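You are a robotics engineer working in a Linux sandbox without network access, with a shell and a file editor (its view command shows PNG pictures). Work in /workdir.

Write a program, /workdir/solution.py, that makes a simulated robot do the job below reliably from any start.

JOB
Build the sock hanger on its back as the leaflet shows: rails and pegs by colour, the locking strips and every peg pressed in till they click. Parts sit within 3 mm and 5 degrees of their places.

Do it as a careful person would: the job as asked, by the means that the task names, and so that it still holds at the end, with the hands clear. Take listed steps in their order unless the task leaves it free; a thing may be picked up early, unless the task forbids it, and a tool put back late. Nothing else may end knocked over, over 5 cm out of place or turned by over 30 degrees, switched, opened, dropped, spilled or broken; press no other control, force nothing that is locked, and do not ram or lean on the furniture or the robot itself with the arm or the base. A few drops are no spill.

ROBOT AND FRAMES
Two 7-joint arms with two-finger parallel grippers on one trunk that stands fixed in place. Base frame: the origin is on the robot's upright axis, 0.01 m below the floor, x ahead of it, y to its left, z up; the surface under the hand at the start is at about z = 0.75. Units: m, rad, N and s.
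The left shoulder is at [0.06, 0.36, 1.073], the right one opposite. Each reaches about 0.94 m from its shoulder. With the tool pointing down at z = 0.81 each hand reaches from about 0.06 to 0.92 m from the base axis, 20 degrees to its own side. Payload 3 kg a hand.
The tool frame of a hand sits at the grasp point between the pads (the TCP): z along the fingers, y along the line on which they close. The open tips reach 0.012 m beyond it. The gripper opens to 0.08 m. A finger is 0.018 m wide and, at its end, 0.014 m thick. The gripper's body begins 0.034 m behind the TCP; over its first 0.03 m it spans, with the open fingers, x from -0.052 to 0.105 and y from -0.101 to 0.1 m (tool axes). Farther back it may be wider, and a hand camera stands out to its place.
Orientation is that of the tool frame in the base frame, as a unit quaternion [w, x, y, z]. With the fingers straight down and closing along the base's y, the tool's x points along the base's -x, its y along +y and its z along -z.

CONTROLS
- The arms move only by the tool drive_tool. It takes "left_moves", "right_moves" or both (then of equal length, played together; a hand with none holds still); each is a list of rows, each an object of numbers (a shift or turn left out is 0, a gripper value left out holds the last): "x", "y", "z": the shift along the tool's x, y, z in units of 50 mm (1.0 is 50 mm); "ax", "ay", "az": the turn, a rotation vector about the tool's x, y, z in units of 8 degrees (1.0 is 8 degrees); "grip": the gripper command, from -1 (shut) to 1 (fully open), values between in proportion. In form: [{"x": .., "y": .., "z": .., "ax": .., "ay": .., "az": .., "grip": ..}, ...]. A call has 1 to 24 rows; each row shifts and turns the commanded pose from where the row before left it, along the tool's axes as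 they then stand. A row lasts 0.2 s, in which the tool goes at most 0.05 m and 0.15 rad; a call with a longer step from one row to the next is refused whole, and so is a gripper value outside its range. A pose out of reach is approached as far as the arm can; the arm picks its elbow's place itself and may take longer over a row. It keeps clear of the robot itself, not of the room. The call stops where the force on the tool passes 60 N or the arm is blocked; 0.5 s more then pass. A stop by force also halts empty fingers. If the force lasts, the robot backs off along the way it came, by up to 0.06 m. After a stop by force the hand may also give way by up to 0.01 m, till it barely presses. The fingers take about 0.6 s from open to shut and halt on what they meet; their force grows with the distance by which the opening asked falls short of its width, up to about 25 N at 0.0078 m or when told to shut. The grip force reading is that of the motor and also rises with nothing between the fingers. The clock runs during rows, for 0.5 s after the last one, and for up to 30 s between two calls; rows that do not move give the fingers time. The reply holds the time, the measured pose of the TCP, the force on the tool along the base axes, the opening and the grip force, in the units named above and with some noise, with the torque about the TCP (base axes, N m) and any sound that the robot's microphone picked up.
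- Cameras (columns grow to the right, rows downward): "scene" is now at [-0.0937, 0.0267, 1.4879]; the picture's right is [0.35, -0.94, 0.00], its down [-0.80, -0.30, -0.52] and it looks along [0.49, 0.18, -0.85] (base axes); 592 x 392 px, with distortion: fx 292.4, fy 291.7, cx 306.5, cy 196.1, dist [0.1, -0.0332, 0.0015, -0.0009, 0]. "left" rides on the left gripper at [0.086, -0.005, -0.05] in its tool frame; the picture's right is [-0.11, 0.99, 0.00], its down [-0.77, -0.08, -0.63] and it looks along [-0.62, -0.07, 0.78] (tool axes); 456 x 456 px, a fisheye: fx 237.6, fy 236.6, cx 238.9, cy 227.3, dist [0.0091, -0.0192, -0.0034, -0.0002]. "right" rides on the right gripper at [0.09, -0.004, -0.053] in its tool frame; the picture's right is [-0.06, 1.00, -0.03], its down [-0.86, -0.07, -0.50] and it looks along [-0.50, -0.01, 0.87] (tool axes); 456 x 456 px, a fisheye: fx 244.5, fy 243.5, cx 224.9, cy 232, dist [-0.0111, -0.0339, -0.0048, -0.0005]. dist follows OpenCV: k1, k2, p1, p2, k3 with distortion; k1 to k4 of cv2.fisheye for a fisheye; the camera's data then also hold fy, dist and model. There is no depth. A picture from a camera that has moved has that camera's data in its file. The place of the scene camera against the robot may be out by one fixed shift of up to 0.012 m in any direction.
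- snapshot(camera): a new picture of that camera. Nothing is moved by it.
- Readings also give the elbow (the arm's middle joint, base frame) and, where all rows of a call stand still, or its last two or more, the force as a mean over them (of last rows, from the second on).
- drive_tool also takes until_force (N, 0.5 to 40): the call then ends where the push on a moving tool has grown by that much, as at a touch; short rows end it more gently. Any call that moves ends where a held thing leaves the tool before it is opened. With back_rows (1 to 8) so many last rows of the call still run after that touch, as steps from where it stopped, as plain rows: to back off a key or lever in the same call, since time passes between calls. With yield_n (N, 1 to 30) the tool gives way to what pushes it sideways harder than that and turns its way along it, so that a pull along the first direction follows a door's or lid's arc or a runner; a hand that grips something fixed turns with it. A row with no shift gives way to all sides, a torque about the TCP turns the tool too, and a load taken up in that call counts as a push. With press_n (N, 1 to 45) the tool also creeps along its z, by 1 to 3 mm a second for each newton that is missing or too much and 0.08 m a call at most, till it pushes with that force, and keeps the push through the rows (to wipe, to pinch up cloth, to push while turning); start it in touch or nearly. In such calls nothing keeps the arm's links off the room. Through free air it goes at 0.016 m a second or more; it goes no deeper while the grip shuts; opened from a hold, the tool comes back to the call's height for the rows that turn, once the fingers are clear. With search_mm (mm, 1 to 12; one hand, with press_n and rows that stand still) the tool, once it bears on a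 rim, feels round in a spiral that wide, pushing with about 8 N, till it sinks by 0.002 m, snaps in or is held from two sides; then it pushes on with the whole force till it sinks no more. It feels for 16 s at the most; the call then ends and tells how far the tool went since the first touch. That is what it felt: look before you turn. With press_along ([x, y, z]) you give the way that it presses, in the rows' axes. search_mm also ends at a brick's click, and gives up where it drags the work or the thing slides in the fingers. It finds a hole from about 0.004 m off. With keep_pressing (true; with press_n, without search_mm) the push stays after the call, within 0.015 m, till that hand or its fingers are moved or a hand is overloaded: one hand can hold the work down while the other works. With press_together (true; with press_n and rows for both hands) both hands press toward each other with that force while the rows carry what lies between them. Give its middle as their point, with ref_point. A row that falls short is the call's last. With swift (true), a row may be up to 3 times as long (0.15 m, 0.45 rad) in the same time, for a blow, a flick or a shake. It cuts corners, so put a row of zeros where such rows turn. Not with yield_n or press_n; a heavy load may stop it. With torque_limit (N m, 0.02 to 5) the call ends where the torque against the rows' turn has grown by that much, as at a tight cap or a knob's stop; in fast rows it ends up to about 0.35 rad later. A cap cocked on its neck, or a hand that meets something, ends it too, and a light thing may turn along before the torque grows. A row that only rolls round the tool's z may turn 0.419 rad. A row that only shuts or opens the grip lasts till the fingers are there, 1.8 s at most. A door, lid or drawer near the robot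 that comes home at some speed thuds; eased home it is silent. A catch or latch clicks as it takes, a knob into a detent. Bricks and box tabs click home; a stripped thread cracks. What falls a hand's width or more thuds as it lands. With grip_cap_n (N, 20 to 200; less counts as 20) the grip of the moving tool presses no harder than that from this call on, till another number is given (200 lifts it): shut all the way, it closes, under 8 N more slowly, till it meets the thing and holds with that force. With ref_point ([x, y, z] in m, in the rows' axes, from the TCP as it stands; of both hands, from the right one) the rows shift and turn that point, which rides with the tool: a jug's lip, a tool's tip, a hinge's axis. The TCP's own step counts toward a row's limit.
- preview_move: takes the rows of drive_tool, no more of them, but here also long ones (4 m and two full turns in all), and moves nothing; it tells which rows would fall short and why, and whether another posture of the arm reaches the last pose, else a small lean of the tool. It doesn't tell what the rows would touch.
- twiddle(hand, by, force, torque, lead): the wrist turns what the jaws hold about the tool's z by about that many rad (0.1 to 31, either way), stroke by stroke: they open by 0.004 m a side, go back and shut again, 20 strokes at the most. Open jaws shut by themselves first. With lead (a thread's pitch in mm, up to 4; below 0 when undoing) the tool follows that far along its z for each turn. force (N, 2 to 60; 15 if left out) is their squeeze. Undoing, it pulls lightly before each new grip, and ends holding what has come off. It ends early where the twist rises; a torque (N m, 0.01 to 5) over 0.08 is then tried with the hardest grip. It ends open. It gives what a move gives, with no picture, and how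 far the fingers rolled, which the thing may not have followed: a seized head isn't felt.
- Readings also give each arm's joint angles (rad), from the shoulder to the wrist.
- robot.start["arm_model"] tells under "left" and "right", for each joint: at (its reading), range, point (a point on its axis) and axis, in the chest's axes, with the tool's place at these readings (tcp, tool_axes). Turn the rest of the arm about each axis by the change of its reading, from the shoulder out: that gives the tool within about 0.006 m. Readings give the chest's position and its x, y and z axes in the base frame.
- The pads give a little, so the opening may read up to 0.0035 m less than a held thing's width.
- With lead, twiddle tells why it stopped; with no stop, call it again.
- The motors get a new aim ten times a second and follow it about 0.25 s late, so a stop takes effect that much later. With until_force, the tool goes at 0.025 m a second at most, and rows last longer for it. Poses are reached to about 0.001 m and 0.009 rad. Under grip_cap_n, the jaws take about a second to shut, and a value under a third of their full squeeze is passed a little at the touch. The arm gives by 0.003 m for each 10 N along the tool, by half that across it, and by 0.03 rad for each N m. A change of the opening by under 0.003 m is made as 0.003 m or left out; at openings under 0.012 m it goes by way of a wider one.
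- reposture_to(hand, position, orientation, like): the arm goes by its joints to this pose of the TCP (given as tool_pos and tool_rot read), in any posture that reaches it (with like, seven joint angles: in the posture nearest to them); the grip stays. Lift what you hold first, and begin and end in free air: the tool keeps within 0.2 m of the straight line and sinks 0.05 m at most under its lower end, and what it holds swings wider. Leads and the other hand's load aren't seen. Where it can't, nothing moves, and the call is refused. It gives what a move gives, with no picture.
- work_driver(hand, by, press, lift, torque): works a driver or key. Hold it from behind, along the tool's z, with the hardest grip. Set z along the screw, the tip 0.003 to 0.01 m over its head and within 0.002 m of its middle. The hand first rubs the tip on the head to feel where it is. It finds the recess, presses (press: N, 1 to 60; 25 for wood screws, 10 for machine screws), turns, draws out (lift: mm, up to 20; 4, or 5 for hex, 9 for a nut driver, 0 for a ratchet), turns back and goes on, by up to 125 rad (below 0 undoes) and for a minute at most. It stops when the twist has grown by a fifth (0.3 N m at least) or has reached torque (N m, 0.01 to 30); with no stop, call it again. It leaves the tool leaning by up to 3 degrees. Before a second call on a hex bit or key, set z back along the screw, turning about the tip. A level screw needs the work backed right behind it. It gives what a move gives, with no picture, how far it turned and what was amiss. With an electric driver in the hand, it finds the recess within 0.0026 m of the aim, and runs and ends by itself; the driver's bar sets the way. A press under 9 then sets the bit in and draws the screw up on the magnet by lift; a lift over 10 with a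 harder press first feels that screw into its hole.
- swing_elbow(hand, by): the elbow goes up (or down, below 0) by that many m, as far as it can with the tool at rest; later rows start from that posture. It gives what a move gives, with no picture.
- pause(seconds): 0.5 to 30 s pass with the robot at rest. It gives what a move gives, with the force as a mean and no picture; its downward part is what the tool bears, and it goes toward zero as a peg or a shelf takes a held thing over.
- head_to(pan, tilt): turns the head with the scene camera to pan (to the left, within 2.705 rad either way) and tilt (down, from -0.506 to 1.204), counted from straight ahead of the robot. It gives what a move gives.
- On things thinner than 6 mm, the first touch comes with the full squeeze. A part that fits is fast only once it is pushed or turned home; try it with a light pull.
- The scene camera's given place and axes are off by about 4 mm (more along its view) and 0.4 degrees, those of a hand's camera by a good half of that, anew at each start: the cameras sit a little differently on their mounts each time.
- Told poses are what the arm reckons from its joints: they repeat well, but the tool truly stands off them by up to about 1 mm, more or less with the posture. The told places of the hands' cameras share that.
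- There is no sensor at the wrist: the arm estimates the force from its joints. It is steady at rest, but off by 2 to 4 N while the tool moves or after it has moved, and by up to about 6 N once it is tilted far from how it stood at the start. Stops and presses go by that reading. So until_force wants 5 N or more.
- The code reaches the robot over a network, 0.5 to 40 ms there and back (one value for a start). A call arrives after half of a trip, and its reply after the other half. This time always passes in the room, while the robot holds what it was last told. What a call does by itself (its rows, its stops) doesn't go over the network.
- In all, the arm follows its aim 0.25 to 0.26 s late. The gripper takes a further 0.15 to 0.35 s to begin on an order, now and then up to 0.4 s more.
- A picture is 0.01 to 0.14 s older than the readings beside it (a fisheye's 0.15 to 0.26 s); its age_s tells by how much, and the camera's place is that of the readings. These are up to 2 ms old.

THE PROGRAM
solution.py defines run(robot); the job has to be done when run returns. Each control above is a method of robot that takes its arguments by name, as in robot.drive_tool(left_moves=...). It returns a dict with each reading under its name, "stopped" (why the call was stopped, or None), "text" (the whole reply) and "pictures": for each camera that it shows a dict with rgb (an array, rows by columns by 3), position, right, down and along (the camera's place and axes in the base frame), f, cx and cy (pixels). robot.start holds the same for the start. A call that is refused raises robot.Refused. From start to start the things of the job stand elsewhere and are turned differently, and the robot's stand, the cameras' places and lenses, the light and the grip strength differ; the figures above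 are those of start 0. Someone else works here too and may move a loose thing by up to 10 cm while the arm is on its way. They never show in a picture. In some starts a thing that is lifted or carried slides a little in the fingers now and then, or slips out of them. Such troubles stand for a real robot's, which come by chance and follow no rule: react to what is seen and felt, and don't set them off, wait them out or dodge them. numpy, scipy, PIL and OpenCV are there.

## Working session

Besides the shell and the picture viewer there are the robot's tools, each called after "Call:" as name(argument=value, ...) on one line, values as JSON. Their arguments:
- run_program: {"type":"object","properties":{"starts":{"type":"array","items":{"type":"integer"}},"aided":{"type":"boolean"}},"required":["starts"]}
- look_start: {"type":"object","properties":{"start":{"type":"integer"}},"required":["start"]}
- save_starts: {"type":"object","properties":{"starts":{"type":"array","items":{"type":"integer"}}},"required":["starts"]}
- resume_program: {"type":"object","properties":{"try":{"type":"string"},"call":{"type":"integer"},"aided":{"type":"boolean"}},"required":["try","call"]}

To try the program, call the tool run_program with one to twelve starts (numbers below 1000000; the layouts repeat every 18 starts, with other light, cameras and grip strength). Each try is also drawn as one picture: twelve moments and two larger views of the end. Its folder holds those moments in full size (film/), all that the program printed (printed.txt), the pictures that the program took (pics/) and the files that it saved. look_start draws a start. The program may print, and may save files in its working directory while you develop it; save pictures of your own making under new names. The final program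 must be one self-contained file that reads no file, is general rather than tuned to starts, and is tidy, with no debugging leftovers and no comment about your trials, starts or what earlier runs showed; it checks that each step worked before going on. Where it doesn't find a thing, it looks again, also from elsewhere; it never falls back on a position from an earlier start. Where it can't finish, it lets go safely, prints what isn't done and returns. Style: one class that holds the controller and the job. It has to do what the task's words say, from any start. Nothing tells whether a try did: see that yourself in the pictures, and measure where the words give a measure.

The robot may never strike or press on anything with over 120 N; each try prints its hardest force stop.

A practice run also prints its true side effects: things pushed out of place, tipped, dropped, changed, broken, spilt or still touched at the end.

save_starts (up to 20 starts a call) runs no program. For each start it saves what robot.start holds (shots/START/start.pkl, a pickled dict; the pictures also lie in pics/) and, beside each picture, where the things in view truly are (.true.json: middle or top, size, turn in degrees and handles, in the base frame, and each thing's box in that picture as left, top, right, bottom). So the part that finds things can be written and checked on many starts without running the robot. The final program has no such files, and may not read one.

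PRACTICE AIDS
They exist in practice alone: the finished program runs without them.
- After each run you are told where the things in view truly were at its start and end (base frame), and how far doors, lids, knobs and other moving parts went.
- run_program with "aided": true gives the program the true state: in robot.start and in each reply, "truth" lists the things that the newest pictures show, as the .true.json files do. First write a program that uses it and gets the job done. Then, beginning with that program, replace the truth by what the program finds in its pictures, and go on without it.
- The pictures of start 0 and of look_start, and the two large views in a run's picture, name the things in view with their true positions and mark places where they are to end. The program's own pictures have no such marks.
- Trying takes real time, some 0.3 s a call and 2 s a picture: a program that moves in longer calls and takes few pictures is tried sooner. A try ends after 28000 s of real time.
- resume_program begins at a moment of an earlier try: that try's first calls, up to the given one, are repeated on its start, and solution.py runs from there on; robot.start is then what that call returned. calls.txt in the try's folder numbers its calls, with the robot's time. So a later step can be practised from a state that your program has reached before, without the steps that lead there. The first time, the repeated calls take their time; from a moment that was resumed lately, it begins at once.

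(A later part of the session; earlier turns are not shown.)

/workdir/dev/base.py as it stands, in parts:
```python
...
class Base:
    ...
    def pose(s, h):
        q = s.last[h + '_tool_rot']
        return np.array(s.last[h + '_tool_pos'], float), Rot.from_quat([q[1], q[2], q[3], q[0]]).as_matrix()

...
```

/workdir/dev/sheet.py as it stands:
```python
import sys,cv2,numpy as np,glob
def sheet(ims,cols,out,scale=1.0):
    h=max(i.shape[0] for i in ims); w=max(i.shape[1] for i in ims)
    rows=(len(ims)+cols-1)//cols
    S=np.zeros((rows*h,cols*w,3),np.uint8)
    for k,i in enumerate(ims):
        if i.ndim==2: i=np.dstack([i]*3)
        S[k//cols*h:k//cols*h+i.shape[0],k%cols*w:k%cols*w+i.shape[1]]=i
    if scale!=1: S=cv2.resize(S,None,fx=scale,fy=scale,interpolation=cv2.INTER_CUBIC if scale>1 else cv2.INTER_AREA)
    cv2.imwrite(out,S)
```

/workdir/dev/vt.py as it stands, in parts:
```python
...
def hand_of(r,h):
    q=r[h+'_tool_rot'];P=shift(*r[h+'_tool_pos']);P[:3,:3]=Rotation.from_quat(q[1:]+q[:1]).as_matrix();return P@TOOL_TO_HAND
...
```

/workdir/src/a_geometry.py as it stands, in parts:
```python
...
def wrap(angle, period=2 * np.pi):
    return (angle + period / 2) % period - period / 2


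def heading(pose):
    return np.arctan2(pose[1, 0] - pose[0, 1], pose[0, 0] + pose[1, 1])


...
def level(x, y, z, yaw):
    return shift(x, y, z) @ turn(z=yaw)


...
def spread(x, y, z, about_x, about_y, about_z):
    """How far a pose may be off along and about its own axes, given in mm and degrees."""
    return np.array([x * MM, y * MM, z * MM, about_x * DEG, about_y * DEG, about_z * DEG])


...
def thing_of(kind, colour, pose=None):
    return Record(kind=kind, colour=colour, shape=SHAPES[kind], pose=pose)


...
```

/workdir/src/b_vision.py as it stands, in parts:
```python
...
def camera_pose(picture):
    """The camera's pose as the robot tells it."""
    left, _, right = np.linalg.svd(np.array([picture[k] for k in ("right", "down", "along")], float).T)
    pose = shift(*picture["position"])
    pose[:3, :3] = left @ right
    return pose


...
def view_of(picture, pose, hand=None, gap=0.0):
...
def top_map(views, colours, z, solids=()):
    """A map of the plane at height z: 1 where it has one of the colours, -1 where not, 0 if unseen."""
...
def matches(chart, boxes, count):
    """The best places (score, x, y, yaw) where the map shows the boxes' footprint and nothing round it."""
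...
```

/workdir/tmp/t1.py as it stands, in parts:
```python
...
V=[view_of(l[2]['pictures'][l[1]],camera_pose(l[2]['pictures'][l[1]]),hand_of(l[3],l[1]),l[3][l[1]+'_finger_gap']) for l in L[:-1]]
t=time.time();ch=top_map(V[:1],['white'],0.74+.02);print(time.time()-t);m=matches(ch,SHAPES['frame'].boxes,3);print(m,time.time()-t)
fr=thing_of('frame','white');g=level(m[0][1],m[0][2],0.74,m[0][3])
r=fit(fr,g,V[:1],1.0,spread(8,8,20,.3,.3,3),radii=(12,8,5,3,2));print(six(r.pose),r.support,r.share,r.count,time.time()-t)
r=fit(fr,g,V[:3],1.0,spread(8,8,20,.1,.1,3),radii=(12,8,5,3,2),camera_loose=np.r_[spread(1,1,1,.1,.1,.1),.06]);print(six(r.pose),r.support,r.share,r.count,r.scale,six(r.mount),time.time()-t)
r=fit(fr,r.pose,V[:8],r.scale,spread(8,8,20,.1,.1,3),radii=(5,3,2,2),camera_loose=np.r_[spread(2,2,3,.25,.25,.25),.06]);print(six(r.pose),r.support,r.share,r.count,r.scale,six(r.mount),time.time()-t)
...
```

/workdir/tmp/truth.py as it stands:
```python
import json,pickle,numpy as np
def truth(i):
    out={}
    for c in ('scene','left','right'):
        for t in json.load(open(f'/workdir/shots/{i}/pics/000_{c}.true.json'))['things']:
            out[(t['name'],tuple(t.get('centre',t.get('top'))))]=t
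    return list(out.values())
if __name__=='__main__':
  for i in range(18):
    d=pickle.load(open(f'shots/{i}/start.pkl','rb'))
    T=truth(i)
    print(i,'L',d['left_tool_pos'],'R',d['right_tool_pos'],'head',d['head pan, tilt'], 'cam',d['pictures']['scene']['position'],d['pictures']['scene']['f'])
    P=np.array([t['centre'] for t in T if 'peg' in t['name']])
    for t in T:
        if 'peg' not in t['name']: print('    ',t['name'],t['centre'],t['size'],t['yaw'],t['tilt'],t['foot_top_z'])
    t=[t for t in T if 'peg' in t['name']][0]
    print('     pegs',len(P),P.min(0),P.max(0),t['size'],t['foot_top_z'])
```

View /workdir/tmp/a.png

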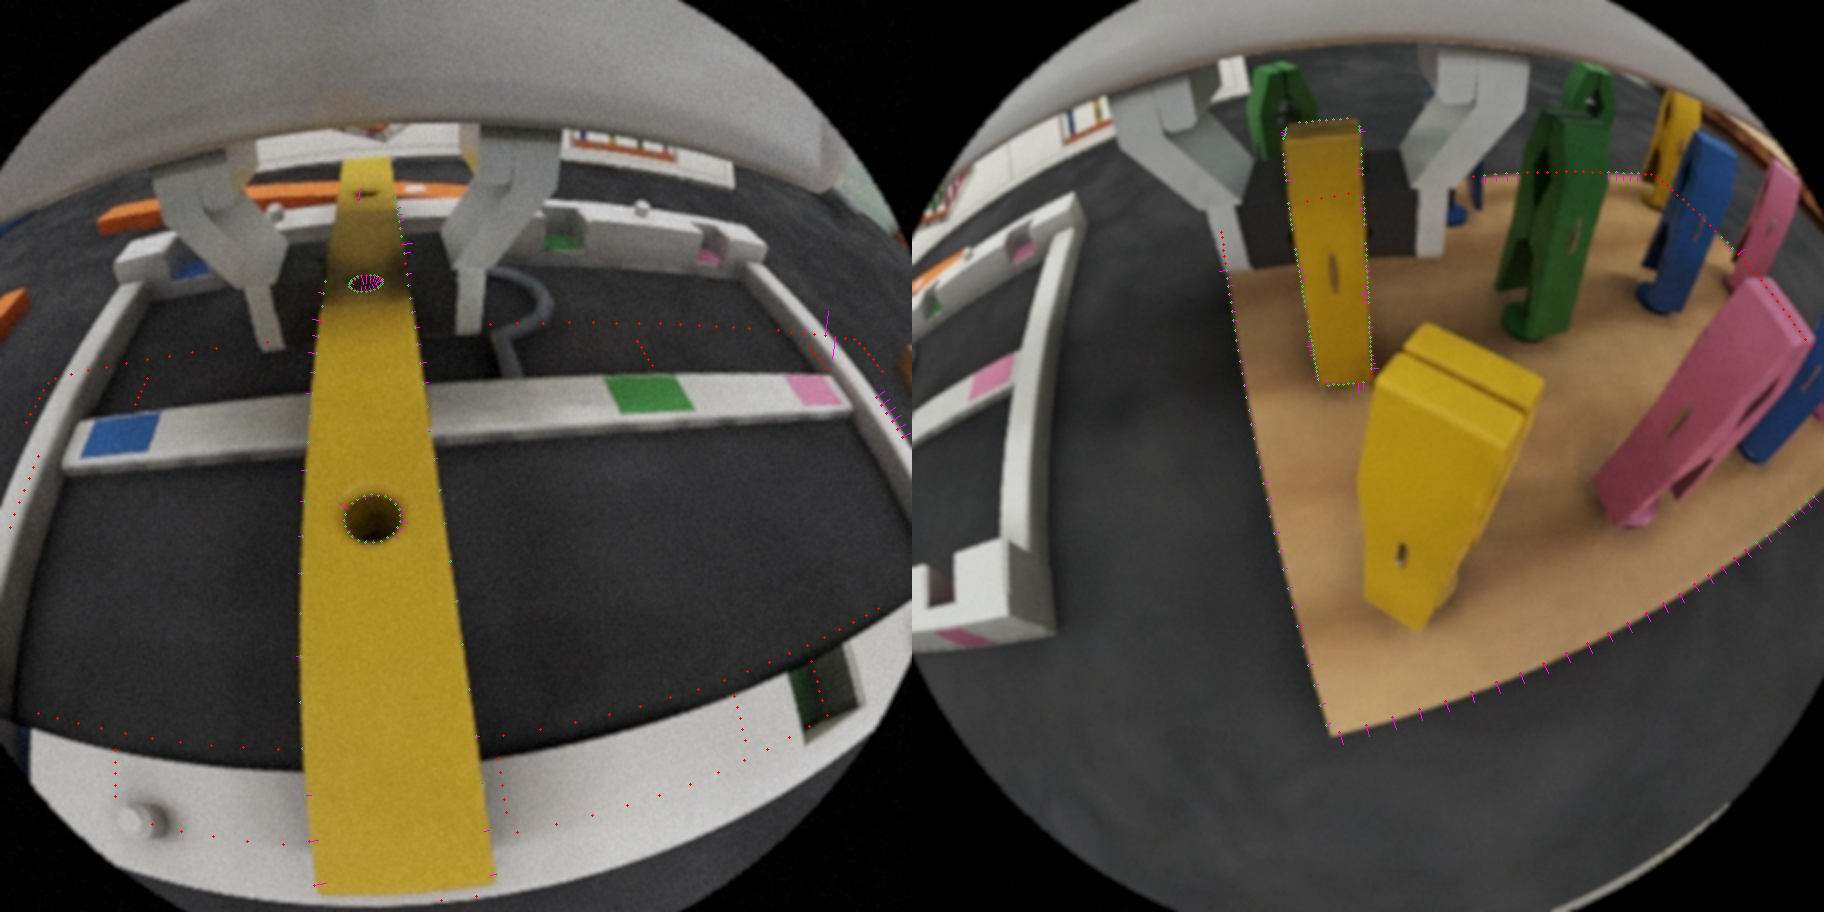

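```bash
cd /workdir; python3 - <<'E'
t=open('tmp/t1.py').read()
t=t.replace("m=matches(ch,SHAPES['frame'].boxes,3);print(m,time.time()-t)","m=sorted([matches(ch,SHAPES['frame'].boxes*k,1)[0]+(k,) for k in (.88,.94,1,1.06,1.12)])[::-1];print(np.array(m),time.time()-t)")
t=t.replace("V[:1],1.0,","V[:1],m[0][4],").replace("V[:3],1.0,","V[:3],m[0][4],")
open('tmp/t1.py','w').write(t)
E
python3 tmp/t1.py
cat > tmp/t2.py <<'E'
exec(open('/workdir/dev/vt.py').read())
from truth import truth
fr=thing_of('frame','white')
for i in range(18):
    d=pickle.load(open(f'shots/{i}/start.pkl','rb'));f=truth(i)[0];s=f['size'][0]/.28;z=f['foot_top_z'][0]
    o=''
    for h in('left','scene'):
        p=d['pictures'][h];v=view_of(p,camera_pose(p),hand_of(d,h) if h!='scene' else None,.08)
        ch=top_map([v],['white'],.755)
        m=sorted([matches(ch,fr.shape.boxes*k,1)[0]+(k,) for k in (.9,.97,1.04,1.11)])[::-1][0]
        r=fit(fr,level(m[1],m[2],.74,m[3]),[v],m[4],spread(8,8,20,.3,.3,3),radii=(9,6,4,2,2))
        o+=f' | {h} {m[0]:.2f} k {m[4]/s:.2f} err {(r.pose[:2,3]-f["centre"][:2])*1000} {wrap(heading(r.pose)/DEG-f["yaw"]-90,180):.1f} sup {r.support:.2f} {r.share:.2f} {r.count}'
    print(i,o)
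E
python3 tmp/t2.py
```

```text
0.10428047180175781
[[ 0.58  0.45  0.27  0.22  1.12]
 [ 0.56  0.44  0.27  0.22  1.06]
 [ 0.31  0.44  0.25  0.26  0.94]
 [ 0.31  0.35  0.26  0.26  1.  ]
 [ 0.29  0.47  0.21 -1.35  0.88]] 2.4315245151519775
[447.02 270.52 737.46   0.09  -0.17  13.78] 0.9991525611353594 1.0 272 2.4682271480560303
[444.34 270.82 750.65   0.12  -0.01  13.88] 0.9349720093368229 0.9739524348810872 883 1.0672866694367442 [-0.46 -0.06 -1.13  0.04  0.07 -0.09] 2.5867249965667725
[444.28 271.22 749.74   0.14  -0.09  14.12] 0.936202289477841 0.9670995670995671 2310 1.063355738213998 [-0.61 -0.57  0.74 -0.04  0.2  -0.31] 2.783839702606201
0 [ 0.   -0.14  0.16  0.07 -0.1  -0.01] 1.0 1.0 273
1 [ 0.5  -0.09 -0.21  0.    0.04  0.  ] 0.87 0.93 337
2 [-0.09  0.05  0.08  0.02 -0.06  0.02] 0.93 0.97 278
3 [-0.17  0.05  0.27 -0.1   0.06  0.03] 0.99 1.0 322
4 [-0.02 -0.07  0.25 -0.07  0.06  0.  ] 0.97 0.99 246
5 [-0.08 -0.09  0.01 -0.02 -0.12 -0.01] 0.97 0.99 278
6 [-0.01  0.1  -0.04  0.01 -0.02  0.01] 0.98 0.99 321
7 [ 0.03  0.09  0.05 -0.01  0.01 -0.02] 0.97 0.98 245
13 [ 0.81 -0.28  0.16 -0.03  0.02  0.05] 0.55 0.72 254
14 [ 0.84  0.12  0.02 -0.09 -0.06  0.03] 0.49 0.7 219
[(np.float64(0.9911421537399292), np.float64(0.41700000000000026), np.float64(0.6190000000000013), np.float64(0.08726646259971647)), (np.float64(0.8289850354194641), np.float64(0.4440000000000003), np.float64(0.6220000000000012), np.float64(0.08726646259971647))]
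8 [416.01 619.92 749.28   0.01   0.01   5.56] 1.0 1.0 162
9 [416.15 619.96 749.4    0.02   0.03   5.57] 0.92 0.97 159
10 [415.53 620.04 750.02   0.07   0.01   5.55] 0.65 0.85 147
11 [415.61 619.64 749.69   0.1    0.18   5.49] 0.59 0.84 140
11 [ -0.98   0.02 -14.93   0.06   0.1    0.57] [  13.66   26.11  102.28 -109.63  -97.94  -34.27] 0.6 0.84 140
12 [ -0.86  -0.08 -14.74   0.06   0.13   0.46] [  13.66   26.08  102.36 -109.63  -97.95  -34.35] 0.69 0.88 141
13 [ -0.01   0.04 -15.12   0.    -0.21   0.46] [  13.74   26.39  103.03 -109.82  -98.17  -34.16] 0.83 0.86 140
14 [ -0.62   0.19 -14.86   0.    -0.01   0.44] [  13.65   26.22  102.4  -109.7   -98.08  -34.32] 0.73 0.87 143
[(np.float64(0.6474915742874146), np.float64(0.4590000000000003), np.float64(-0.06499999999999939), np.float64(0.2181661564992912)), (np.float64(0.5094132423400879), np.float64(0.4530000000000003), np.float64(-0.03799999999999937), np.float64(0.2181661564992912))]
[454.82 -63.72 755.12   0.11  -0.05  12.63] 0.7218973370756473 0.7571428571428571
16 [440.31  13.58 757.63  -0.35   0.29  -0.82] 0.91 0.94 100
17 [440.1   14.22 758.52  -0.19   1.09  -0.75] 0.69 0.96 100
18 [438.99  13.86 761.55  -0.01   0.73  -0.62] 0.86 0.9 100
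19 [439.    13.88 761.4    0.32   1.02  -0.15] 0.85 0.97 95
0  | left 0.75 k 1.04 err [ 3.14 -1.63] -0.2 sup 0.99 1.00 304 | scene 0.57 k 1.04 err [24.91  8.43] 0.0 sup 0.93 0.96 378
1  | left 0.68 k 1.07 err [ 5.88 -8.92] 0.4 sup 0.96 0.97 432 | scene 0.47 k 1.00 err [ 9.62 -0.82] 0.4 sup 0.91 0.96 278
2  | left 0.57 k 1.03 err [ 6.44 -5.07] -0.1 sup 0.93 0.97 348 | scene 0.50 k 1.03 err [26.94  7.02] -0.1 sup 0.97 0.98 187
3  | left 0.46 k 0.95 err [-2.25 -0.31] -0.3 sup 0.91 0.96 277 | scene 0.58 k 1.03 err [8.25 3.63] -0.3 sup 0.93 0.97 318
4  | left 0.60 k 1.01 err [-0.85 -1.97] 0.1 sup 0.93 0.97 350 | scene 0.60 k 1.01 err [-1.72  2.76] 0.3 sup 0.94 0.96 312
5  | left 0.69 k 1.03 err [ 0.98 -5.64] 0.2 sup 0.94 0.98 352 | scene 0.57 k 1.03 err [24.23 18.81] 0.5 sup 0.94 0.97 296
6  | left 0.68 k 1.06 err [5.49 3.04] 0.0 sup 0.96 0.99 304 | scene 0.54 k 0.99 err [ 4.1  -7.52] -0.0 sup 0.94 0.97 278
7  | left 0.71 k 1.03 err [ 2.26 -9.55] 0.2 sup 0.94 0.96 338 | scene 0.52 k 1.03 err [17.74  1.25] 0.5 sup 0.86 0.97 196
8  | left 0.58 k 0.98 err [-4.77  2.79] 0.2 sup 0.95 0.97 389 | scene 0.54 k 0.98 err [-9.49  3.5 ] 0.0 sup 0.93 0.97 311
9  | left 0.81 k 1.02 err [-2.06 -2.13] 0.3 sup 0.92 0.97 344 | scene 0.49 k 1.02 err [13.66 -8.39] 0.3 sup 0.95 0.97 278
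10  | left 0.53 k 0.95 err [-6.94  8.64] 0.1 sup 0.94 0.97 360 | scene 0.59 k 1.02 err [ 8.16 11.78] 0.4 sup 0.91 0.97 316
11  | left 0.73 k 1.01 err [-0.18 -2.45] 0.2 sup 0.92 0.96 392 | scene 0.53 k 1.01 err [16.78 -3.66] -0.2 sup 0.88 0.97 248
12  | left 0.60 k 0.98 err [-9.5   0.22] -0.2 sup 0.92 0.94 349 | scene 0.54 k 0.98 err [-8.62 -1.96] -0.3 sup 0.95 0.97 197
13  | left 0.71 k 0.96 err [-1.63  4.11] -0.2 sup 0.94 0.97 344 | scene 0.55 k 0.96 err [-25.7    4.88] -0.3 sup 0.92 0.96 316
14  | left 0.69 k 1.03 err [2.59 0.36] 0.2 sup 0.92 0.95 350 | scene 0.55 k 1.03 err [17.04 14.91] 0.5 sup 0.93 0.96 257
15  | left 0.57 k 0.99 err [-4.74 -0.07] 0.2 sup 0.94 0.98 350 | scene 0.56 k 0.99 err [-4.84 -2.79] 0.1 sup 0.88 0.98 174
16  | left 0.71 k 1.00 err [-1.12  2.92] 0.1 sup 0.90 0.96 372 | scene 0.50 k 1.06 err [45.02  8.1 ] -0.6 sup 0.93 0.96 278
17  | left 0.53 k 0.97 err [-1.06  0.27] -0.0 sup 0.96 0.98 292 | scene 0.55 k 1.04 err [29.89 -3.19] 0.2 sup 0.94 0.97 343
```

```bash
cd /workdir && ls -la . src dev tmp runs && cat src/a_geometry.py
```

```text
.:
total 44
drwxr-xr-x  9 agent agent 4096 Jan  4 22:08 .
drwxr-xr-x 22 root  root  4096 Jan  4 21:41 ..
drwxr-xr-x  2 agent agent 4096 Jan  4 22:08 dev
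drwxr-xr-x  2 agent agent 4096 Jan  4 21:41 pics
drwxr-xr-x  5 agent agent 4096 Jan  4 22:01 runs
drwxr-xr-x 20 agent agent 4096 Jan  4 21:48 shots
-rw-r--r--  1 agent agent 6084 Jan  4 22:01 solution.py
drwxr-xr-x  2 agent agent 4096 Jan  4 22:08 src
drwxr-xr-x  3 agent agent 4096 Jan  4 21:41 start0
drwxr-xr-x  2 agent agent 4096 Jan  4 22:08 tmp

dev:
total 48
drwxr-xr-x 2 agent agent 4096 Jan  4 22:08 .
drwxr-xr-x 9 agent agent 4096 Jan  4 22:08 ..
-rw-r--r-- 1 agent agent 4192 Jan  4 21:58 base.py
-rw-r--r-- 1 agent agent 5709 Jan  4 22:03 dims.py
-rw-r--r-- 1 agent agent 1648 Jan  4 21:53 ex1.py
-rw-r--r-- 1 agent agent 3223 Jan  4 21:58 ex2.py
-rw-r--r-- 1 agent agent 1892 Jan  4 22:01 ex3.py
-rw-r--r-- 1 agent agent  495 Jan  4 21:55 sheet.py
-rw-r--r-- 1 agent agent 1252 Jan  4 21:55 util.py
-rw-r--r-- 1 agent agent 1246 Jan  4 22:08 vt.py

runs:
total 20
drwxr-xr-x 5 agent agent 4096 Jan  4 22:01 .
drwxr-xr-x 9 agent agent 4096 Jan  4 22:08 ..
drwxr-xr-x 4 agent agent 4096 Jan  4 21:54 002_start0
drwxr-xr-x 4 agent agent 4096 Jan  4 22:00 003_start0
drwxr-xr-x 4 agent agent 4096 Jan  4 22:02 004_start18

src:
total 32
drwxr-xr-x 2 agent agent  4096 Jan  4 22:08 .
drwxr-xr-x 9 agent agent  4096 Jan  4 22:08 ..
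-rw-r--r-- 1 agent agent  9936 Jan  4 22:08 a_geometry.py
-rw-r--r-- 1 agent agent 11746 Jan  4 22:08 b_vision.py

tmp:
total 9060
drwxr-xr-x 2 agent agent    4096 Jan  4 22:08 .
drwxr-xr-x 9 agent agent    4096 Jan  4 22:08 ..
-rw-r--r-- 1 agent agent 1774333 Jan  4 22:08 a.png
-rw-r--r-- 1 agent agent 1293350 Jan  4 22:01 b.png
-rw-r--r-- 1 agent agent    1563 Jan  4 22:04 col.py
-rw-r--r-- 1 agent agent     758 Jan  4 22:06 maps.py
-rw-r--r-- 1 agent agent     824 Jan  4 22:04 reach.py
-rw-r--r-- 1 agent agent 3095458 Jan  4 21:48 scenes0.png
-rw-r--r-- 1 agent agent 3072808 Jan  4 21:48 scenes1.png
-rw-r--r-- 1 agent agent    2318 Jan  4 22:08 t1.py
-rw-r--r-- 1 agent agent     780 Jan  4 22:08 t2.py
-rw-r--r-- 1 agent agent     869 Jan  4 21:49 truth.py
"""Builds the sock hanger: rails, then locking strips, then the pegs colour by colour.

Every thing is found by matching its outline in a top-down map of the pictures, and measured by
fitting the edges of its model. A held part and its seat are measured in one and the same picture.

Poses are 4 x 4 matrices in the base frame. A hand's frame sits at the TCP, with z toward the
wrist, y along the closing line and x away from the camera. A part's frame has z up from its
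underside and y across the two faces by which it is gripped. Sizes are those of a kit of scale 1.
"""
from itertools import product
from types import SimpleNamespace as Record

import cv2
import numpy as np
from numpy.linalg import inv, norm
from scipy.ndimage import gaussian_filter1d
from scipy.spatial.transform import Rotation

MM = 0.001
DEG = np.pi / 180

COLOURS = ("blue", "yellow", "green", "pink")  # in the order of the leaflet's steps
HUES = {  # middle and half width in degrees, least saturation
    "blue": (215, 28, 0.36), "yellow": (53, 13, 0.36), "green": (122, 42, 0.23),
    "pink": (334, 30, 0.14), "orange": (18, 17, 0.46), "wood": (32, 13, 0.22),
}

FRAME_HALF = (100 * MM, 140 * MM)
FRAME_TOP = 22 * MM
BEAM_X = 90 * MM
STUD_Y, STUD_HEIGHT = 72 * MM, 7 * MM
SLOT_Y = (108 * MM, 36 * MM, -36 * MM, -108 * MM)
SLOT_FLOOR = 8 * MM
RAIL = (186 * MM, 16 * MM, 13.6 * MM)
STRIP = (260 * MM, 20 * MM, 12 * MM)
HOLE_X = (52 * MM, 0.0, -52 * MM)
BLOCK = (160 * MM, 200 * MM, 16 * MM)
BLOCK_HOLES = tuple(product((-55 * MM, 0.0, 55 * MM), (-75 * MM, -25 * MM, 25 * MM, 75 * MM)))
PEG = (20.7 * MM, 12 * MM, 71 * MM)
STEM = 9 * MM


# ---------------------------------------------------------------- poses

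def shift(x=0.0, y=0.0, z=0.0):
    pose = np.eye(4)
    pose[:3, 3] = x, y, z
    return pose


def turn(x=0.0, y=0.0, z=0.0):
    pose = np.eye(4)
    pose[:3, :3] = cv2.Rodrigues(np.array([x, y, z], float))[0]
    return pose


def twist(six):
    return shift(*six[:3]) @ turn(*six[3:6])


def untwist(pose):
    return np.r_[pose[:3, 3], Rotation.from_matrix(pose[:3, :3]).as_rotvec()]


def carry(pose, points):
    return np.asarray(points, float) @ pose[:3, :3].T + pose[:3, 3]


def wrap(angle, period=2 * np.pi):
    return (angle + period / 2) % period - period / 2


def heading(pose):
    return np.arctan2(pose[1, 0] - pose[0, 1], pose[0, 0] + pose[1, 1])


def tilt(pose):
    return np.arccos(np.clip(pose[2, 2], -1, 1))


def level(x, y, z, yaw):
    return shift(x, y, z) @ turn(z=yaw)


def raised(pose, by):
    return shift(z=by) @ pose


def at_height(pose, z):
    return raised(pose, z - pose[2, 3])


def apart(first, second):
    """The distance and the angle between two poses."""
    six = untwist(inv(first) @ second)
    return norm(six[:3]), norm(six[3:])


def unit(vectors):
    return vectors / (norm(vectors, axis=-1, keepdims=True) + 1e-12)


def spread(x, y, z, about_x, about_y, about_z):
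    """How far a pose may be off along and about its own axes, given in mm and degrees."""
    return np.array([x * MM, y * MM, z * MM, about_x * DEG, about_y * DEG, about_z * DEG])


HALF_TURN = turn(z=np.pi)
TOOL_TO_HAND = turn(y=np.pi)


# ---------------------------------------------------------------- shapes
# A shape has boxes (lowest and highest corner), which hide what is behind them, and edge samples.
# A sample has seven rows: point, tangent, normal and extent of either face, and (cue, weight, 0).

BY_COLOUR, BY_SHADE = 0, 1


def edge(start, end, face, other=None, cue=BY_COLOUR, weight=1.0, step=3 * MM):
    start, end = np.array(start, float), np.array(end, float)
    length = norm(end - start)
    along = (end - start) / length
    other = other or (-np.array(face[0]), face[1])
    margin = min(2 * MM, length / 4)
    count = int(np.clip(length / step, 5, 40))
    return [[start + along * s, along, *face, *other, (cue, weight, 0)]
            for s in np.linspace(margin, length - margin, count)]


def ring(x, y, z, radius, cue, outward=2.5 * MM):
    samples = []
    for angle in np.arange(0, 360, 15) * DEG:
        out = np.array([np.cos(angle), np.sin(angle), 0])
        samples.append([(x, y, z) + out * radius, (-out[1], out[0], 0), (0, 0, 1), out * outward,
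                        (0, 0, -1), out * outward, (cue, 1, 0)])
    return samples


def prism(outline, low, high, breadth, cue=BY_COLOUR, rims=(0, 1), skip=(), step=3 * MM):
    """The edges of an upright prism with a counter-clockwise outline."""
    corners = np.c_[np.array(outline, float), np.zeros(len(outline))]
    sides = np.roll(corners, -1, 0) - corners
    normals = unit(np.cross(sides, (0, 0, 1)))
    samples = []
    for i, (corner, side, normal) in enumerate(zip(corners, sides, normals)):
        for rim in () if i in skip else rims:
            up = np.array([0, 0, 2 * rim - 1.0])
            start = corner + (0, 0, (low, high)[rim])
            samples += edge(start, start + side, (up, -normal * breadth),
                            (normal, -up * (high - low)), cue, step=step)
        if len(rims) == 2:
            samples += edge(corner + (0, 0, low), corner + (0, 0, high), (normal, side),
                            (normals[i - 1], -sides[i - 1]), cue, step=step)
    return samples


def rectangle(half_x, half_y, x=0.0, y=0.0):
    return [(x + i * half_x, y + j * half_y) for i, j in ((1, -1), (1, 1), (-1, 1), (-1, -1))]


def box(half_x, half_y, low, high, x=0.0, y=0.0):
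    return (x - half_x, y - half_y, low), (x + half_x, y + half_y, high)


def shape_of(samples, boxes, size):
    return Record(edges=np.array(samples, float), boxes=np.array(boxes, float), size=np.array(size))


def slab_shape(size, rings):
    half = size[0] / 2, size[1] / 2
    samples = prism(rectangle(*half), 0, size[2], min(size[1], 20 * MM))
    for x, y, radius, cue in rings:
        samples += ring(x, y, size[2], radius, cue)
    return shape_of(samples, [box(*half, 0, size[2])], size)


def frame_shape():
    (outer, end), inner, back, half = FRAME_HALF, 80 * MM, 93.6 * MM, 8.6 * MM
    beam = [(inner, -end), (outer, -end), (outer, end), (inner, end)]
    for y in SLOT_Y:
        beam += [(inner, y + half), (back, y + half), (back, y - half), (inner, y - half)]
    samples = prism(rectangle(9 * MM, 128 * MM), 0, 6 * MM, 18 * MM, rims=(1,), skip=(1, 3))
    boxes = [box(9 * MM, 128 * MM, 0, 6 * MM)]
    for side in (1, -1):
        samples += prism(side * np.array(beam), 0, FRAME_TOP, 10 * MM, rims=(1,))
        samples += prism(rectangle(inner, 6 * MM, y=side * 134 * MM), 0, 12 * MM, 12 * MM,
                         rims=(1,), skip=(0, 2))
        for y in SLOT_Y:
            border = y + side * 12 * MM
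            samples += edge((-7 * MM, border, 6 * MM), (7 * MM, border, 6 * MM),
                            ((0, 0, 1), (0, side * 6 * MM, 0)))
        boxes += [box(10 * MM, end, 0, FRAME_TOP, x=side * BEAM_X),
                  box(inner, 6 * MM, 0, 12 * MM, y=side * 134 * MM)]
        boxes += [box(3 * MM, 3 * MM, FRAME_TOP, FRAME_TOP + STUD_HEIGHT, side * BEAM_X, y)
                  for y in (STUD_Y, -STUD_Y)]
    return shape_of(samples, boxes, (2 * outer, 2 * end, FRAME_TOP))


def peg_shape(flank=((10.35, 14.5), (8.7, 36), (8.5, 54), (7.2, 63), (4.3, 71))):
    flank = np.array(flank) * MM
    outline = np.r_[flank, flank[::-1] * (-1, 1)]
    samples = np.array(prism(outline, -PEG[1] / 2, PEG[1] / 2, 5 * MM, skip=(len(outline) - 1,),
                             step=1.5 * MM), float)
    samples[:, :6] = samples[:, :6] @ turn(x=np.pi / 2)[:3, :3].T
    boxes = [box(9.5 * MM, PEG[1] / 2, STEM, 40 * MM), box(8.5 * MM, PEG[1] / 2, 40 * MM, 62 * MM),
             box(6 * MM, PEG[1] / 2, 62 * MM, PEG[2])]
    return shape_of(samples, boxes, PEG)


def hand_boxes(gap):
    boxes = [box(24 * MM, 102 * MM, 34 * MM, 50 * MM), box(32 * MM, 104 * MM, 50 * MM, 130 * MM),
             box(79 * MM, 22 * MM, 34 * MM, 70 * MM, x=-26 * MM)]
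    for side in (1, -1):
        for thick, low, high in ((14, -12, 8), (20, 8, 15), (27, 15, 34)):
            boxes.append(box(10 * MM, thick * MM / 2, low * MM, high * MM,
                             y=side * (gap + thick * MM) / 2))
    return np.array(boxes)


SHAPES = {
    "frame": frame_shape(),
    "rail": slab_shape(RAIL, [(x, 0, 3.2 * MM, BY_SHADE) for x in HOLE_X]),
    "strip": slab_shape(STRIP, [(x, 0, 5 * MM, BY_COLOUR) for x in (STUD_Y, -STUD_Y)]),
    "block": slab_shape(BLOCK, []),
    "peg": peg_shape(),
}


def thing_of(kind, colour, pose=None):
    return Record(kind=kind, colour=colour, shape=SHAPES[kind], pose=pose)


def hidden(eye, points, pose, boxes, slack=2 * MM):
    """Which points lie behind one of the boxes, seen from the eye. A box round the eye hides nothing."""
    back = inv(pose)
    eye = carry(back, eye)
    rays = carry(back, points) - eye + 1e-9
    end = 1 - slack / norm(rays, axis=1)
    out = np.zeros(len(rays), bool)
    for low, high in boxes:
        first, second = (low - eye) / rays, (high - eye) / rays
        enter, leave = np.minimum(first, second).max(1), np.maximum(first, second).min(1)
        out |= (enter < leave) & (enter > 0) & (enter < end)
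    return out


def box_distance(points, pose, boxes):
    """The least distance from the points to each box, below zero where a point is inside."""
    local = carry(inv(pose), points)[:, None]
    beyond = np.maximum(boxes[:, 0] - local, local - boxes[:, 1])
    distance = norm(np.maximum(beyond, 0), axis=2) + np.minimum(beyond.max(2), 0)
    return distance.min(0, initial=1.0)


def box_corners(boxes):
    return np.array([corner for limits in boxes for corner in product(*limits.T)])


def box_tops(boxes, step=6 * MM):
    """Points spread over the top faces of the boxes."""
    points = []
    for low, high in boxes:
        xs, ys = (np.linspace(low[i], high[i], 2 + int((high[i] - low[i]) / step)) for i in (0, 1))
        points += product(xs, ys, [high[2]])
    return np.array(points)
```

```bash
cd /workdir && cat src/b_vision.py
```

```text
# ---------------------------------------------------------------- pictures

def camera_pose(picture):
    """The camera's pose as the robot tells it."""
    left, _, right = np.linalg.svd(np.array([picture[k] for k in ("right", "down", "along")], float).T)
    pose = shift(*picture["position"])
    pose[:3, :3] = left @ right
    return pose


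def balanced(rgb):
    """The picture with its colour cast removed, going by the dark grey table top."""
    rgb = rgb.astype(np.float32)
    coarse = cv2.blur(rgb, (7, 7))[::4, ::4].reshape(-1, 3)
    top = coarse.max(1)
    grey = coarse[(top > 25) & (top < 125) & (top - coarse.min(1) < 0.3 * top)]
    if len(grey) < 200:
        return rgb
    return rgb / np.median(grey / grey.mean(1, keepdims=True), axis=0)


def view_of(picture, pose, hand=None, gap=0.0):
    rgb = balanced(np.asarray(picture["rgb"]))
    return Record(
        rgb=rgb, hsv=cv2.cvtColor(cv2.GaussianBlur(rgb, (0, 0), 0.7) / 255, cv2.COLOR_RGB2HSV),
        focal=np.array([picture["f"], picture.get("fy", picture["f"])], float),
        centre=np.array([picture["cx"], picture["cy"]], float),
        dist=np.r_[picture.get("dist", ()), np.zeros(5)], fisheye=picture.get("model") == "fisheye",
        pose=pose, hand=hand, gap=gap, masks={})


def lens(view, local):
    """The pixels of points given in the camera's frame."""
    k = view.dist
    if view.fisheye:
        radius = norm(local[:, :2], axis=1) + 1e-12
        angle = np.minimum(np.arctan2(radius, local[:, 2]), 1.35)
        bent = angle * np.polyval([k[3], k[2], k[1], k[0], 1], angle ** 2)
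        return local[:, :2] * (bent / radius)[:, None] * view.focal + view.centre
    x, y = np.clip(local[:, :2] / np.maximum(local[:, 2:], 1e-6), -1.6, 1.6).T
    square = x * x + y * y
    gain = np.polyval([k[4], k[1], k[0], 1], square)
    return np.c_[x * gain + 2 * k[2] * x * y + k[3] * (square + 2 * x * x),
                 y * gain + 2 * k[3] * x * y + k[2] * (square + 2 * y * y)] * view.focal + view.centre


def project(view, points):
    return lens(view, carry(inv(view.pose), points))


def in_sight(view, points, solids=()):
    """Which points are inside the picture and behind neither the hand nor one of the solids."""
    local = carry(inv(view.pose), points)
    pixels = lens(view, local)
    seen = ((pixels > 4) & (pixels < np.array(view.rgb.shape[1::-1]) - 5)).all(1)
    seen &= unit(local)[:, 2] > np.cos(58 * DEG)
    if view.hand is not None:
        solids = [(view.hand, hand_boxes(view.gap)), *solids]
    for pose, boxes in solids:
        seen[seen] = ~hidden(view.pose[:3, 3], points[seen], pose, boxes)
    return seen


def sample(image, pixels, smooth=cv2.INTER_LINEAR):
    pixels = np.asarray(pixels, np.float32)
    if pixels.ndim == 2:
        return sample(image, pixels[None], smooth)[0]
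    return cv2.remap(image, pixels[..., 0], pixels[..., 1], smooth, borderMode=cv2.BORDER_REPLICATE)


def ramp(values, middle, width):
    return np.clip((values - middle) / width + 0.5, 0, 1)


def mask(view, colour):
    """How well each pixel has this colour, from 0 to 1."""
    if colour not in view.masks:
        hue, saturation, value = cv2.split(view.hsv)
        if colour == "white":
            result = ramp(value * (1 - saturation), 0.52, 0.4) * ramp(-saturation, -0.3, 0.2)
        elif colour == "table":
            result = ramp(-value, -0.47, 0.1) * ramp(-saturation * value, -0.07, 0.04)
        else:
            middle, half, least = HUES[colour]
            result = (ramp(-abs(wrap(hue - middle, 360)), -half, 8) * ramp(saturation, least, 0.14)
                      * ramp(saturation * value, 0.06, 0.05))
        view.masks[colour] = result.astype(np.float32)
    return view.masks[colour]


# ---------------------------------------------------------------- finding things

CELL = 3 * MM
MAP_X, MAP_Y = np.arange(0.15, 1.1, CELL), np.arange(-0.8, 1.0, CELL)


def top_map(views, colours, z, solids=()):
    """A map of the plane at height z: 1 where it has one of the colours, -1 where not, 0 if unseen."""
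    grid = np.stack([*np.meshgrid(MAP_X, MAP_Y, indexing="ij"), np.full((len(MAP_X), len(MAP_Y)), z)], -1)
    points = grid.reshape(-1, 3)
    total, weights = 0.0, 1e-6
    for view in views:
        image = np.minimum(sum(mask(view, colour) for colour in colours), 1)
        weight = in_sight(view, points, solids) / norm(points - view.pose[:3, 3], axis=1) ** 4
        weight = weight.reshape(grid.shape[:2])
        total += weight * (2 * sample(image, project(view, points).reshape(*weight.shape, 2)) - 1)
        weights += weight
    return (total / weights).astype(np.float32)


def footprint(boxes, yaw, grow=0.0):
    """The turned boxes from above, as a square piece of map round their origin."""
    half = int((norm(box_corners(boxes)[:, :2], axis=1).max() + 0.05) / CELL)
    image = np.zeros((2 * half + 1, 2 * half + 1), np.uint8)
    for low, high in boxes:
        outline = np.array(rectangle(*((high - low)[:2] / 2 + grow - CELL / 2), *(high + low)[:2] / 2))
        cells = outline @ turn(z=yaw)[:2, :2].T / CELL + half
        cv2.fillConvexPoly(image, np.int32(np.round(cells[:, ::-1] * 16)), 1, shift=4)
    return image.astype(np.float32)


def matches(chart, boxes, count):
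    """The best places (score, x, y, yaw) where the map shows the boxes' footprint and nothing round it."""
    best, best_yaw = np.full(chart.shape, -1.0), np.zeros(chart.shape)
    for yaw in np.arange(-90, 90, 2.5) * DEG:
        inside = footprint(boxes, yaw)
        around = footprint(boxes, yaw, 18 * MM) - footprint(boxes, yaw, 6 * MM)
        score = cv2.filter2D(chart, -1, (inside / inside.sum() - around / around.sum()) / 2,
                             borderType=cv2.BORDER_CONSTANT)
        best_yaw[score > best] = yaw
        best = np.maximum(best, score)
    found = []
    for _ in range(count):
        i, j = np.unravel_index(best.argmax(), best.shape)
        found.append((best[i, j], MAP_X[i], MAP_Y[j], best_yaw[i, j]))
        best[np.hypot(*np.meshgrid(MAP_X - MAP_X[i], MAP_Y - MAP_Y[j], indexing="ij")) < 25 * MM] = -1
    return found


# ---------------------------------------------------------------- measuring things

def usable_edges(view, edges, pose, scale, solids):
    """The samples that show as a clean step: points, pixels, inward normals and (cue, weight)."""
    points = edges[:, 0] * scale
    to_camera = inv(view.pose) @ pose
    pixels = lens(view, carry(to_camera, points))
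    along = lens(view, carry(to_camera, points + edges[:, 1] * MM)) - pixels
    normals = unit(np.c_[-along[:, 1], along[:, 0]])
    to_eye = inv(to_camera)[:3, 3] - points
    front = np.array([(edges[:, i] * to_eye).sum(1) > 0 for i in (2, 4)])
    width = np.array([((lens(view, carry(to_camera, points + edges[:, i] * scale)) - pixels) * normals).sum(1)
                      for i in (3, 5)])
    front &= abs(width) > 0.3
    inward = np.where(front[0], width[0], width[1])
    keep = (front[0] != front[1]) & (abs(inward) > 2)
    keep[keep] = in_sight(view, carry(pose, points[keep]), solids)
    return points[keep], pixels[keep], (normals * np.sign(inward)[:, None])[keep], edges[keep, 6, :2]


def find_steps(view, colour, pixels, normals, cues, radius):
    """How far along each normal the picture steps into the colour, and whether it does at all."""
    pitch, span = 0.25, 7
    offsets = np.arange(-radius - 2 * span * pitch, radius + 2 * span * pitch + 1e-6, pitch)
    line = pixels[:, None] + offsets[None, :, None] * normals[:, None]
    aside = np.c_[-normals[:, 1], normals[:, 0]][:, None]
    rgb = sum(sample(view.rgb, line + k * aside, cv2.INTER_CUBIC) for k in (-1, 0, 1)) / 3
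    shade = rgb.max(2)
    member = np.where(cues[:, None] == BY_SHADE, shade / (shade.max(1, keepdims=True) + 1),
                      sum(sample(mask(view, colour), line + k * aside) for k in (-1, 1)) / 2)
    slope = gaussian_filter1d(rgb, 2.5, axis=1, order=1, mode="nearest") / pitch
    rise = np.roll(member, -span, 1) - np.roll(member, 2 * span - 3, 1)
    score = norm(slope, axis=2) * np.clip(rise, 0, 0.6) * (1 - 0.4 * (offsets / radius) ** 2)
    rows, at = np.arange(len(pixels)), np.where(abs(offsets) <= radius, score, -1).argmax(1)
    steep = (slope * unit(rgb[rows, at + span] - rgb[rows, at - span])[:, None]).sum(2)
    peak = np.where(abs(np.arange(len(offsets)) - at[:, None]) <= 5, steep, -1e9).argmax(1)
    before, top, after = (steep[rows, peak + k] for k in (-1, 0, 1))
    found = (top >= before) & (top >= after) & (top > 4) & (rise[rows, at] > 0.2)
    fine = np.clip(0.5 * (before - after) / (before - 2 * top + after - 1e-6), -1, 1)
    return offsets[peak] + pitch * fine, found


def fit(thing, guess, views, scale, loose, solids=(), radii=(7, 4, 2.5, 2), camera_loose=None):
    """Fits the thing's edges to the views, from a guess that may be off by about `loose`.

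    With camera_loose (six figures for the camera's mount, one for the scale) these are fitted too.
    `support` is the share of the edges that agree, for the motion that they confirm least.
    """
    sigma = np.r_[loose, 0.25, () if camera_loose is None else camera_loose]
    state = np.zeros(14)

    def pixels_at(values, view, points):
        to_camera = inv(view.pose @ twist(values[7:13])) @ guess @ twist(values)
        return lens(view, carry(to_camera, points * (1 + values[13] / scale)))

    def misses(values, seen):
        return np.concatenate([((pixels_at(values, view, points) - target) * normals).sum(1) - values[6]
                               for view, points, target, normals in seen])

    for radius in radii:
        pose, size = guess @ twist(state), scale + state[13]
        own = [(pose, thing.shape.boxes * size)] if thing.kind == "frame" else []
        seen, found, weight = [], [], []
        for view in views:
            moved = Record(**{**vars(view), "pose": view.pose @ twist(state[7:13])})
            points, pixels, normals, kind = usable_edges(moved, thing.shape.edges, pose, size, [*solids, *own])
            if len(points):
                offset, hit = find_steps(view, thing.colour, pixels, normals, kind[:, 0], radius)
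                seen.append((view, points * scale / size, pixels + offset[:, None] * normals, normals))
                found.append(hit)
                weight.append(kind[:, 1])
        if sum(hit.sum() for hit in found) < 12:
            return Record(pose=guess, support=0.0, share=0.0, count=sum(map(len, found)),
                          mount=np.eye(4), scale=scale)
        found, weight = np.concatenate(found), np.concatenate(weight)
        miss = misses(state, seen)
        slopes = np.array([(misses(state + 1e-3 * s * np.eye(14)[i], seen) - miss) * 1e3
                           for i, s in enumerate(sigma)]).T
        before = state[:len(sigma)] / sigma
        step = np.zeros(len(sigma))
        for tolerance in np.geomspace(radius / 2, max(0.35, radius / 8), 6):
            trust = found * weight / (1 + ((miss + slopes @ step) / tolerance) ** 2) ** 1.5 / 0.6 ** 2
            step = -np.linalg.solve((slopes.T * trust) @ slopes + np.eye(len(sigma)),
                                    slopes.T @ (trust * miss) + before)
        state[:len(sigma)] += step * sigma
    agrees = found & (abs(miss + slopes @ step) < 0.8)
    planar = unit(slopes[:, [0, 1, 5]] / sigma[[0, 1, 5]] * (1, 1, 4 / thing.shape.size[:2].max()))
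    whole, part = planar.T @ planar, planar[agrees].T @ planar[agrees]
    support = np.linalg.eigvals(np.linalg.solve(whole + 0.05 * np.eye(3), part)).real.min()
    return Record(pose=guess @ twist(state), support=support, share=agrees.mean(), count=len(agrees),
                  mount=twist(state[7:13]), scale=scale + state[13])
```

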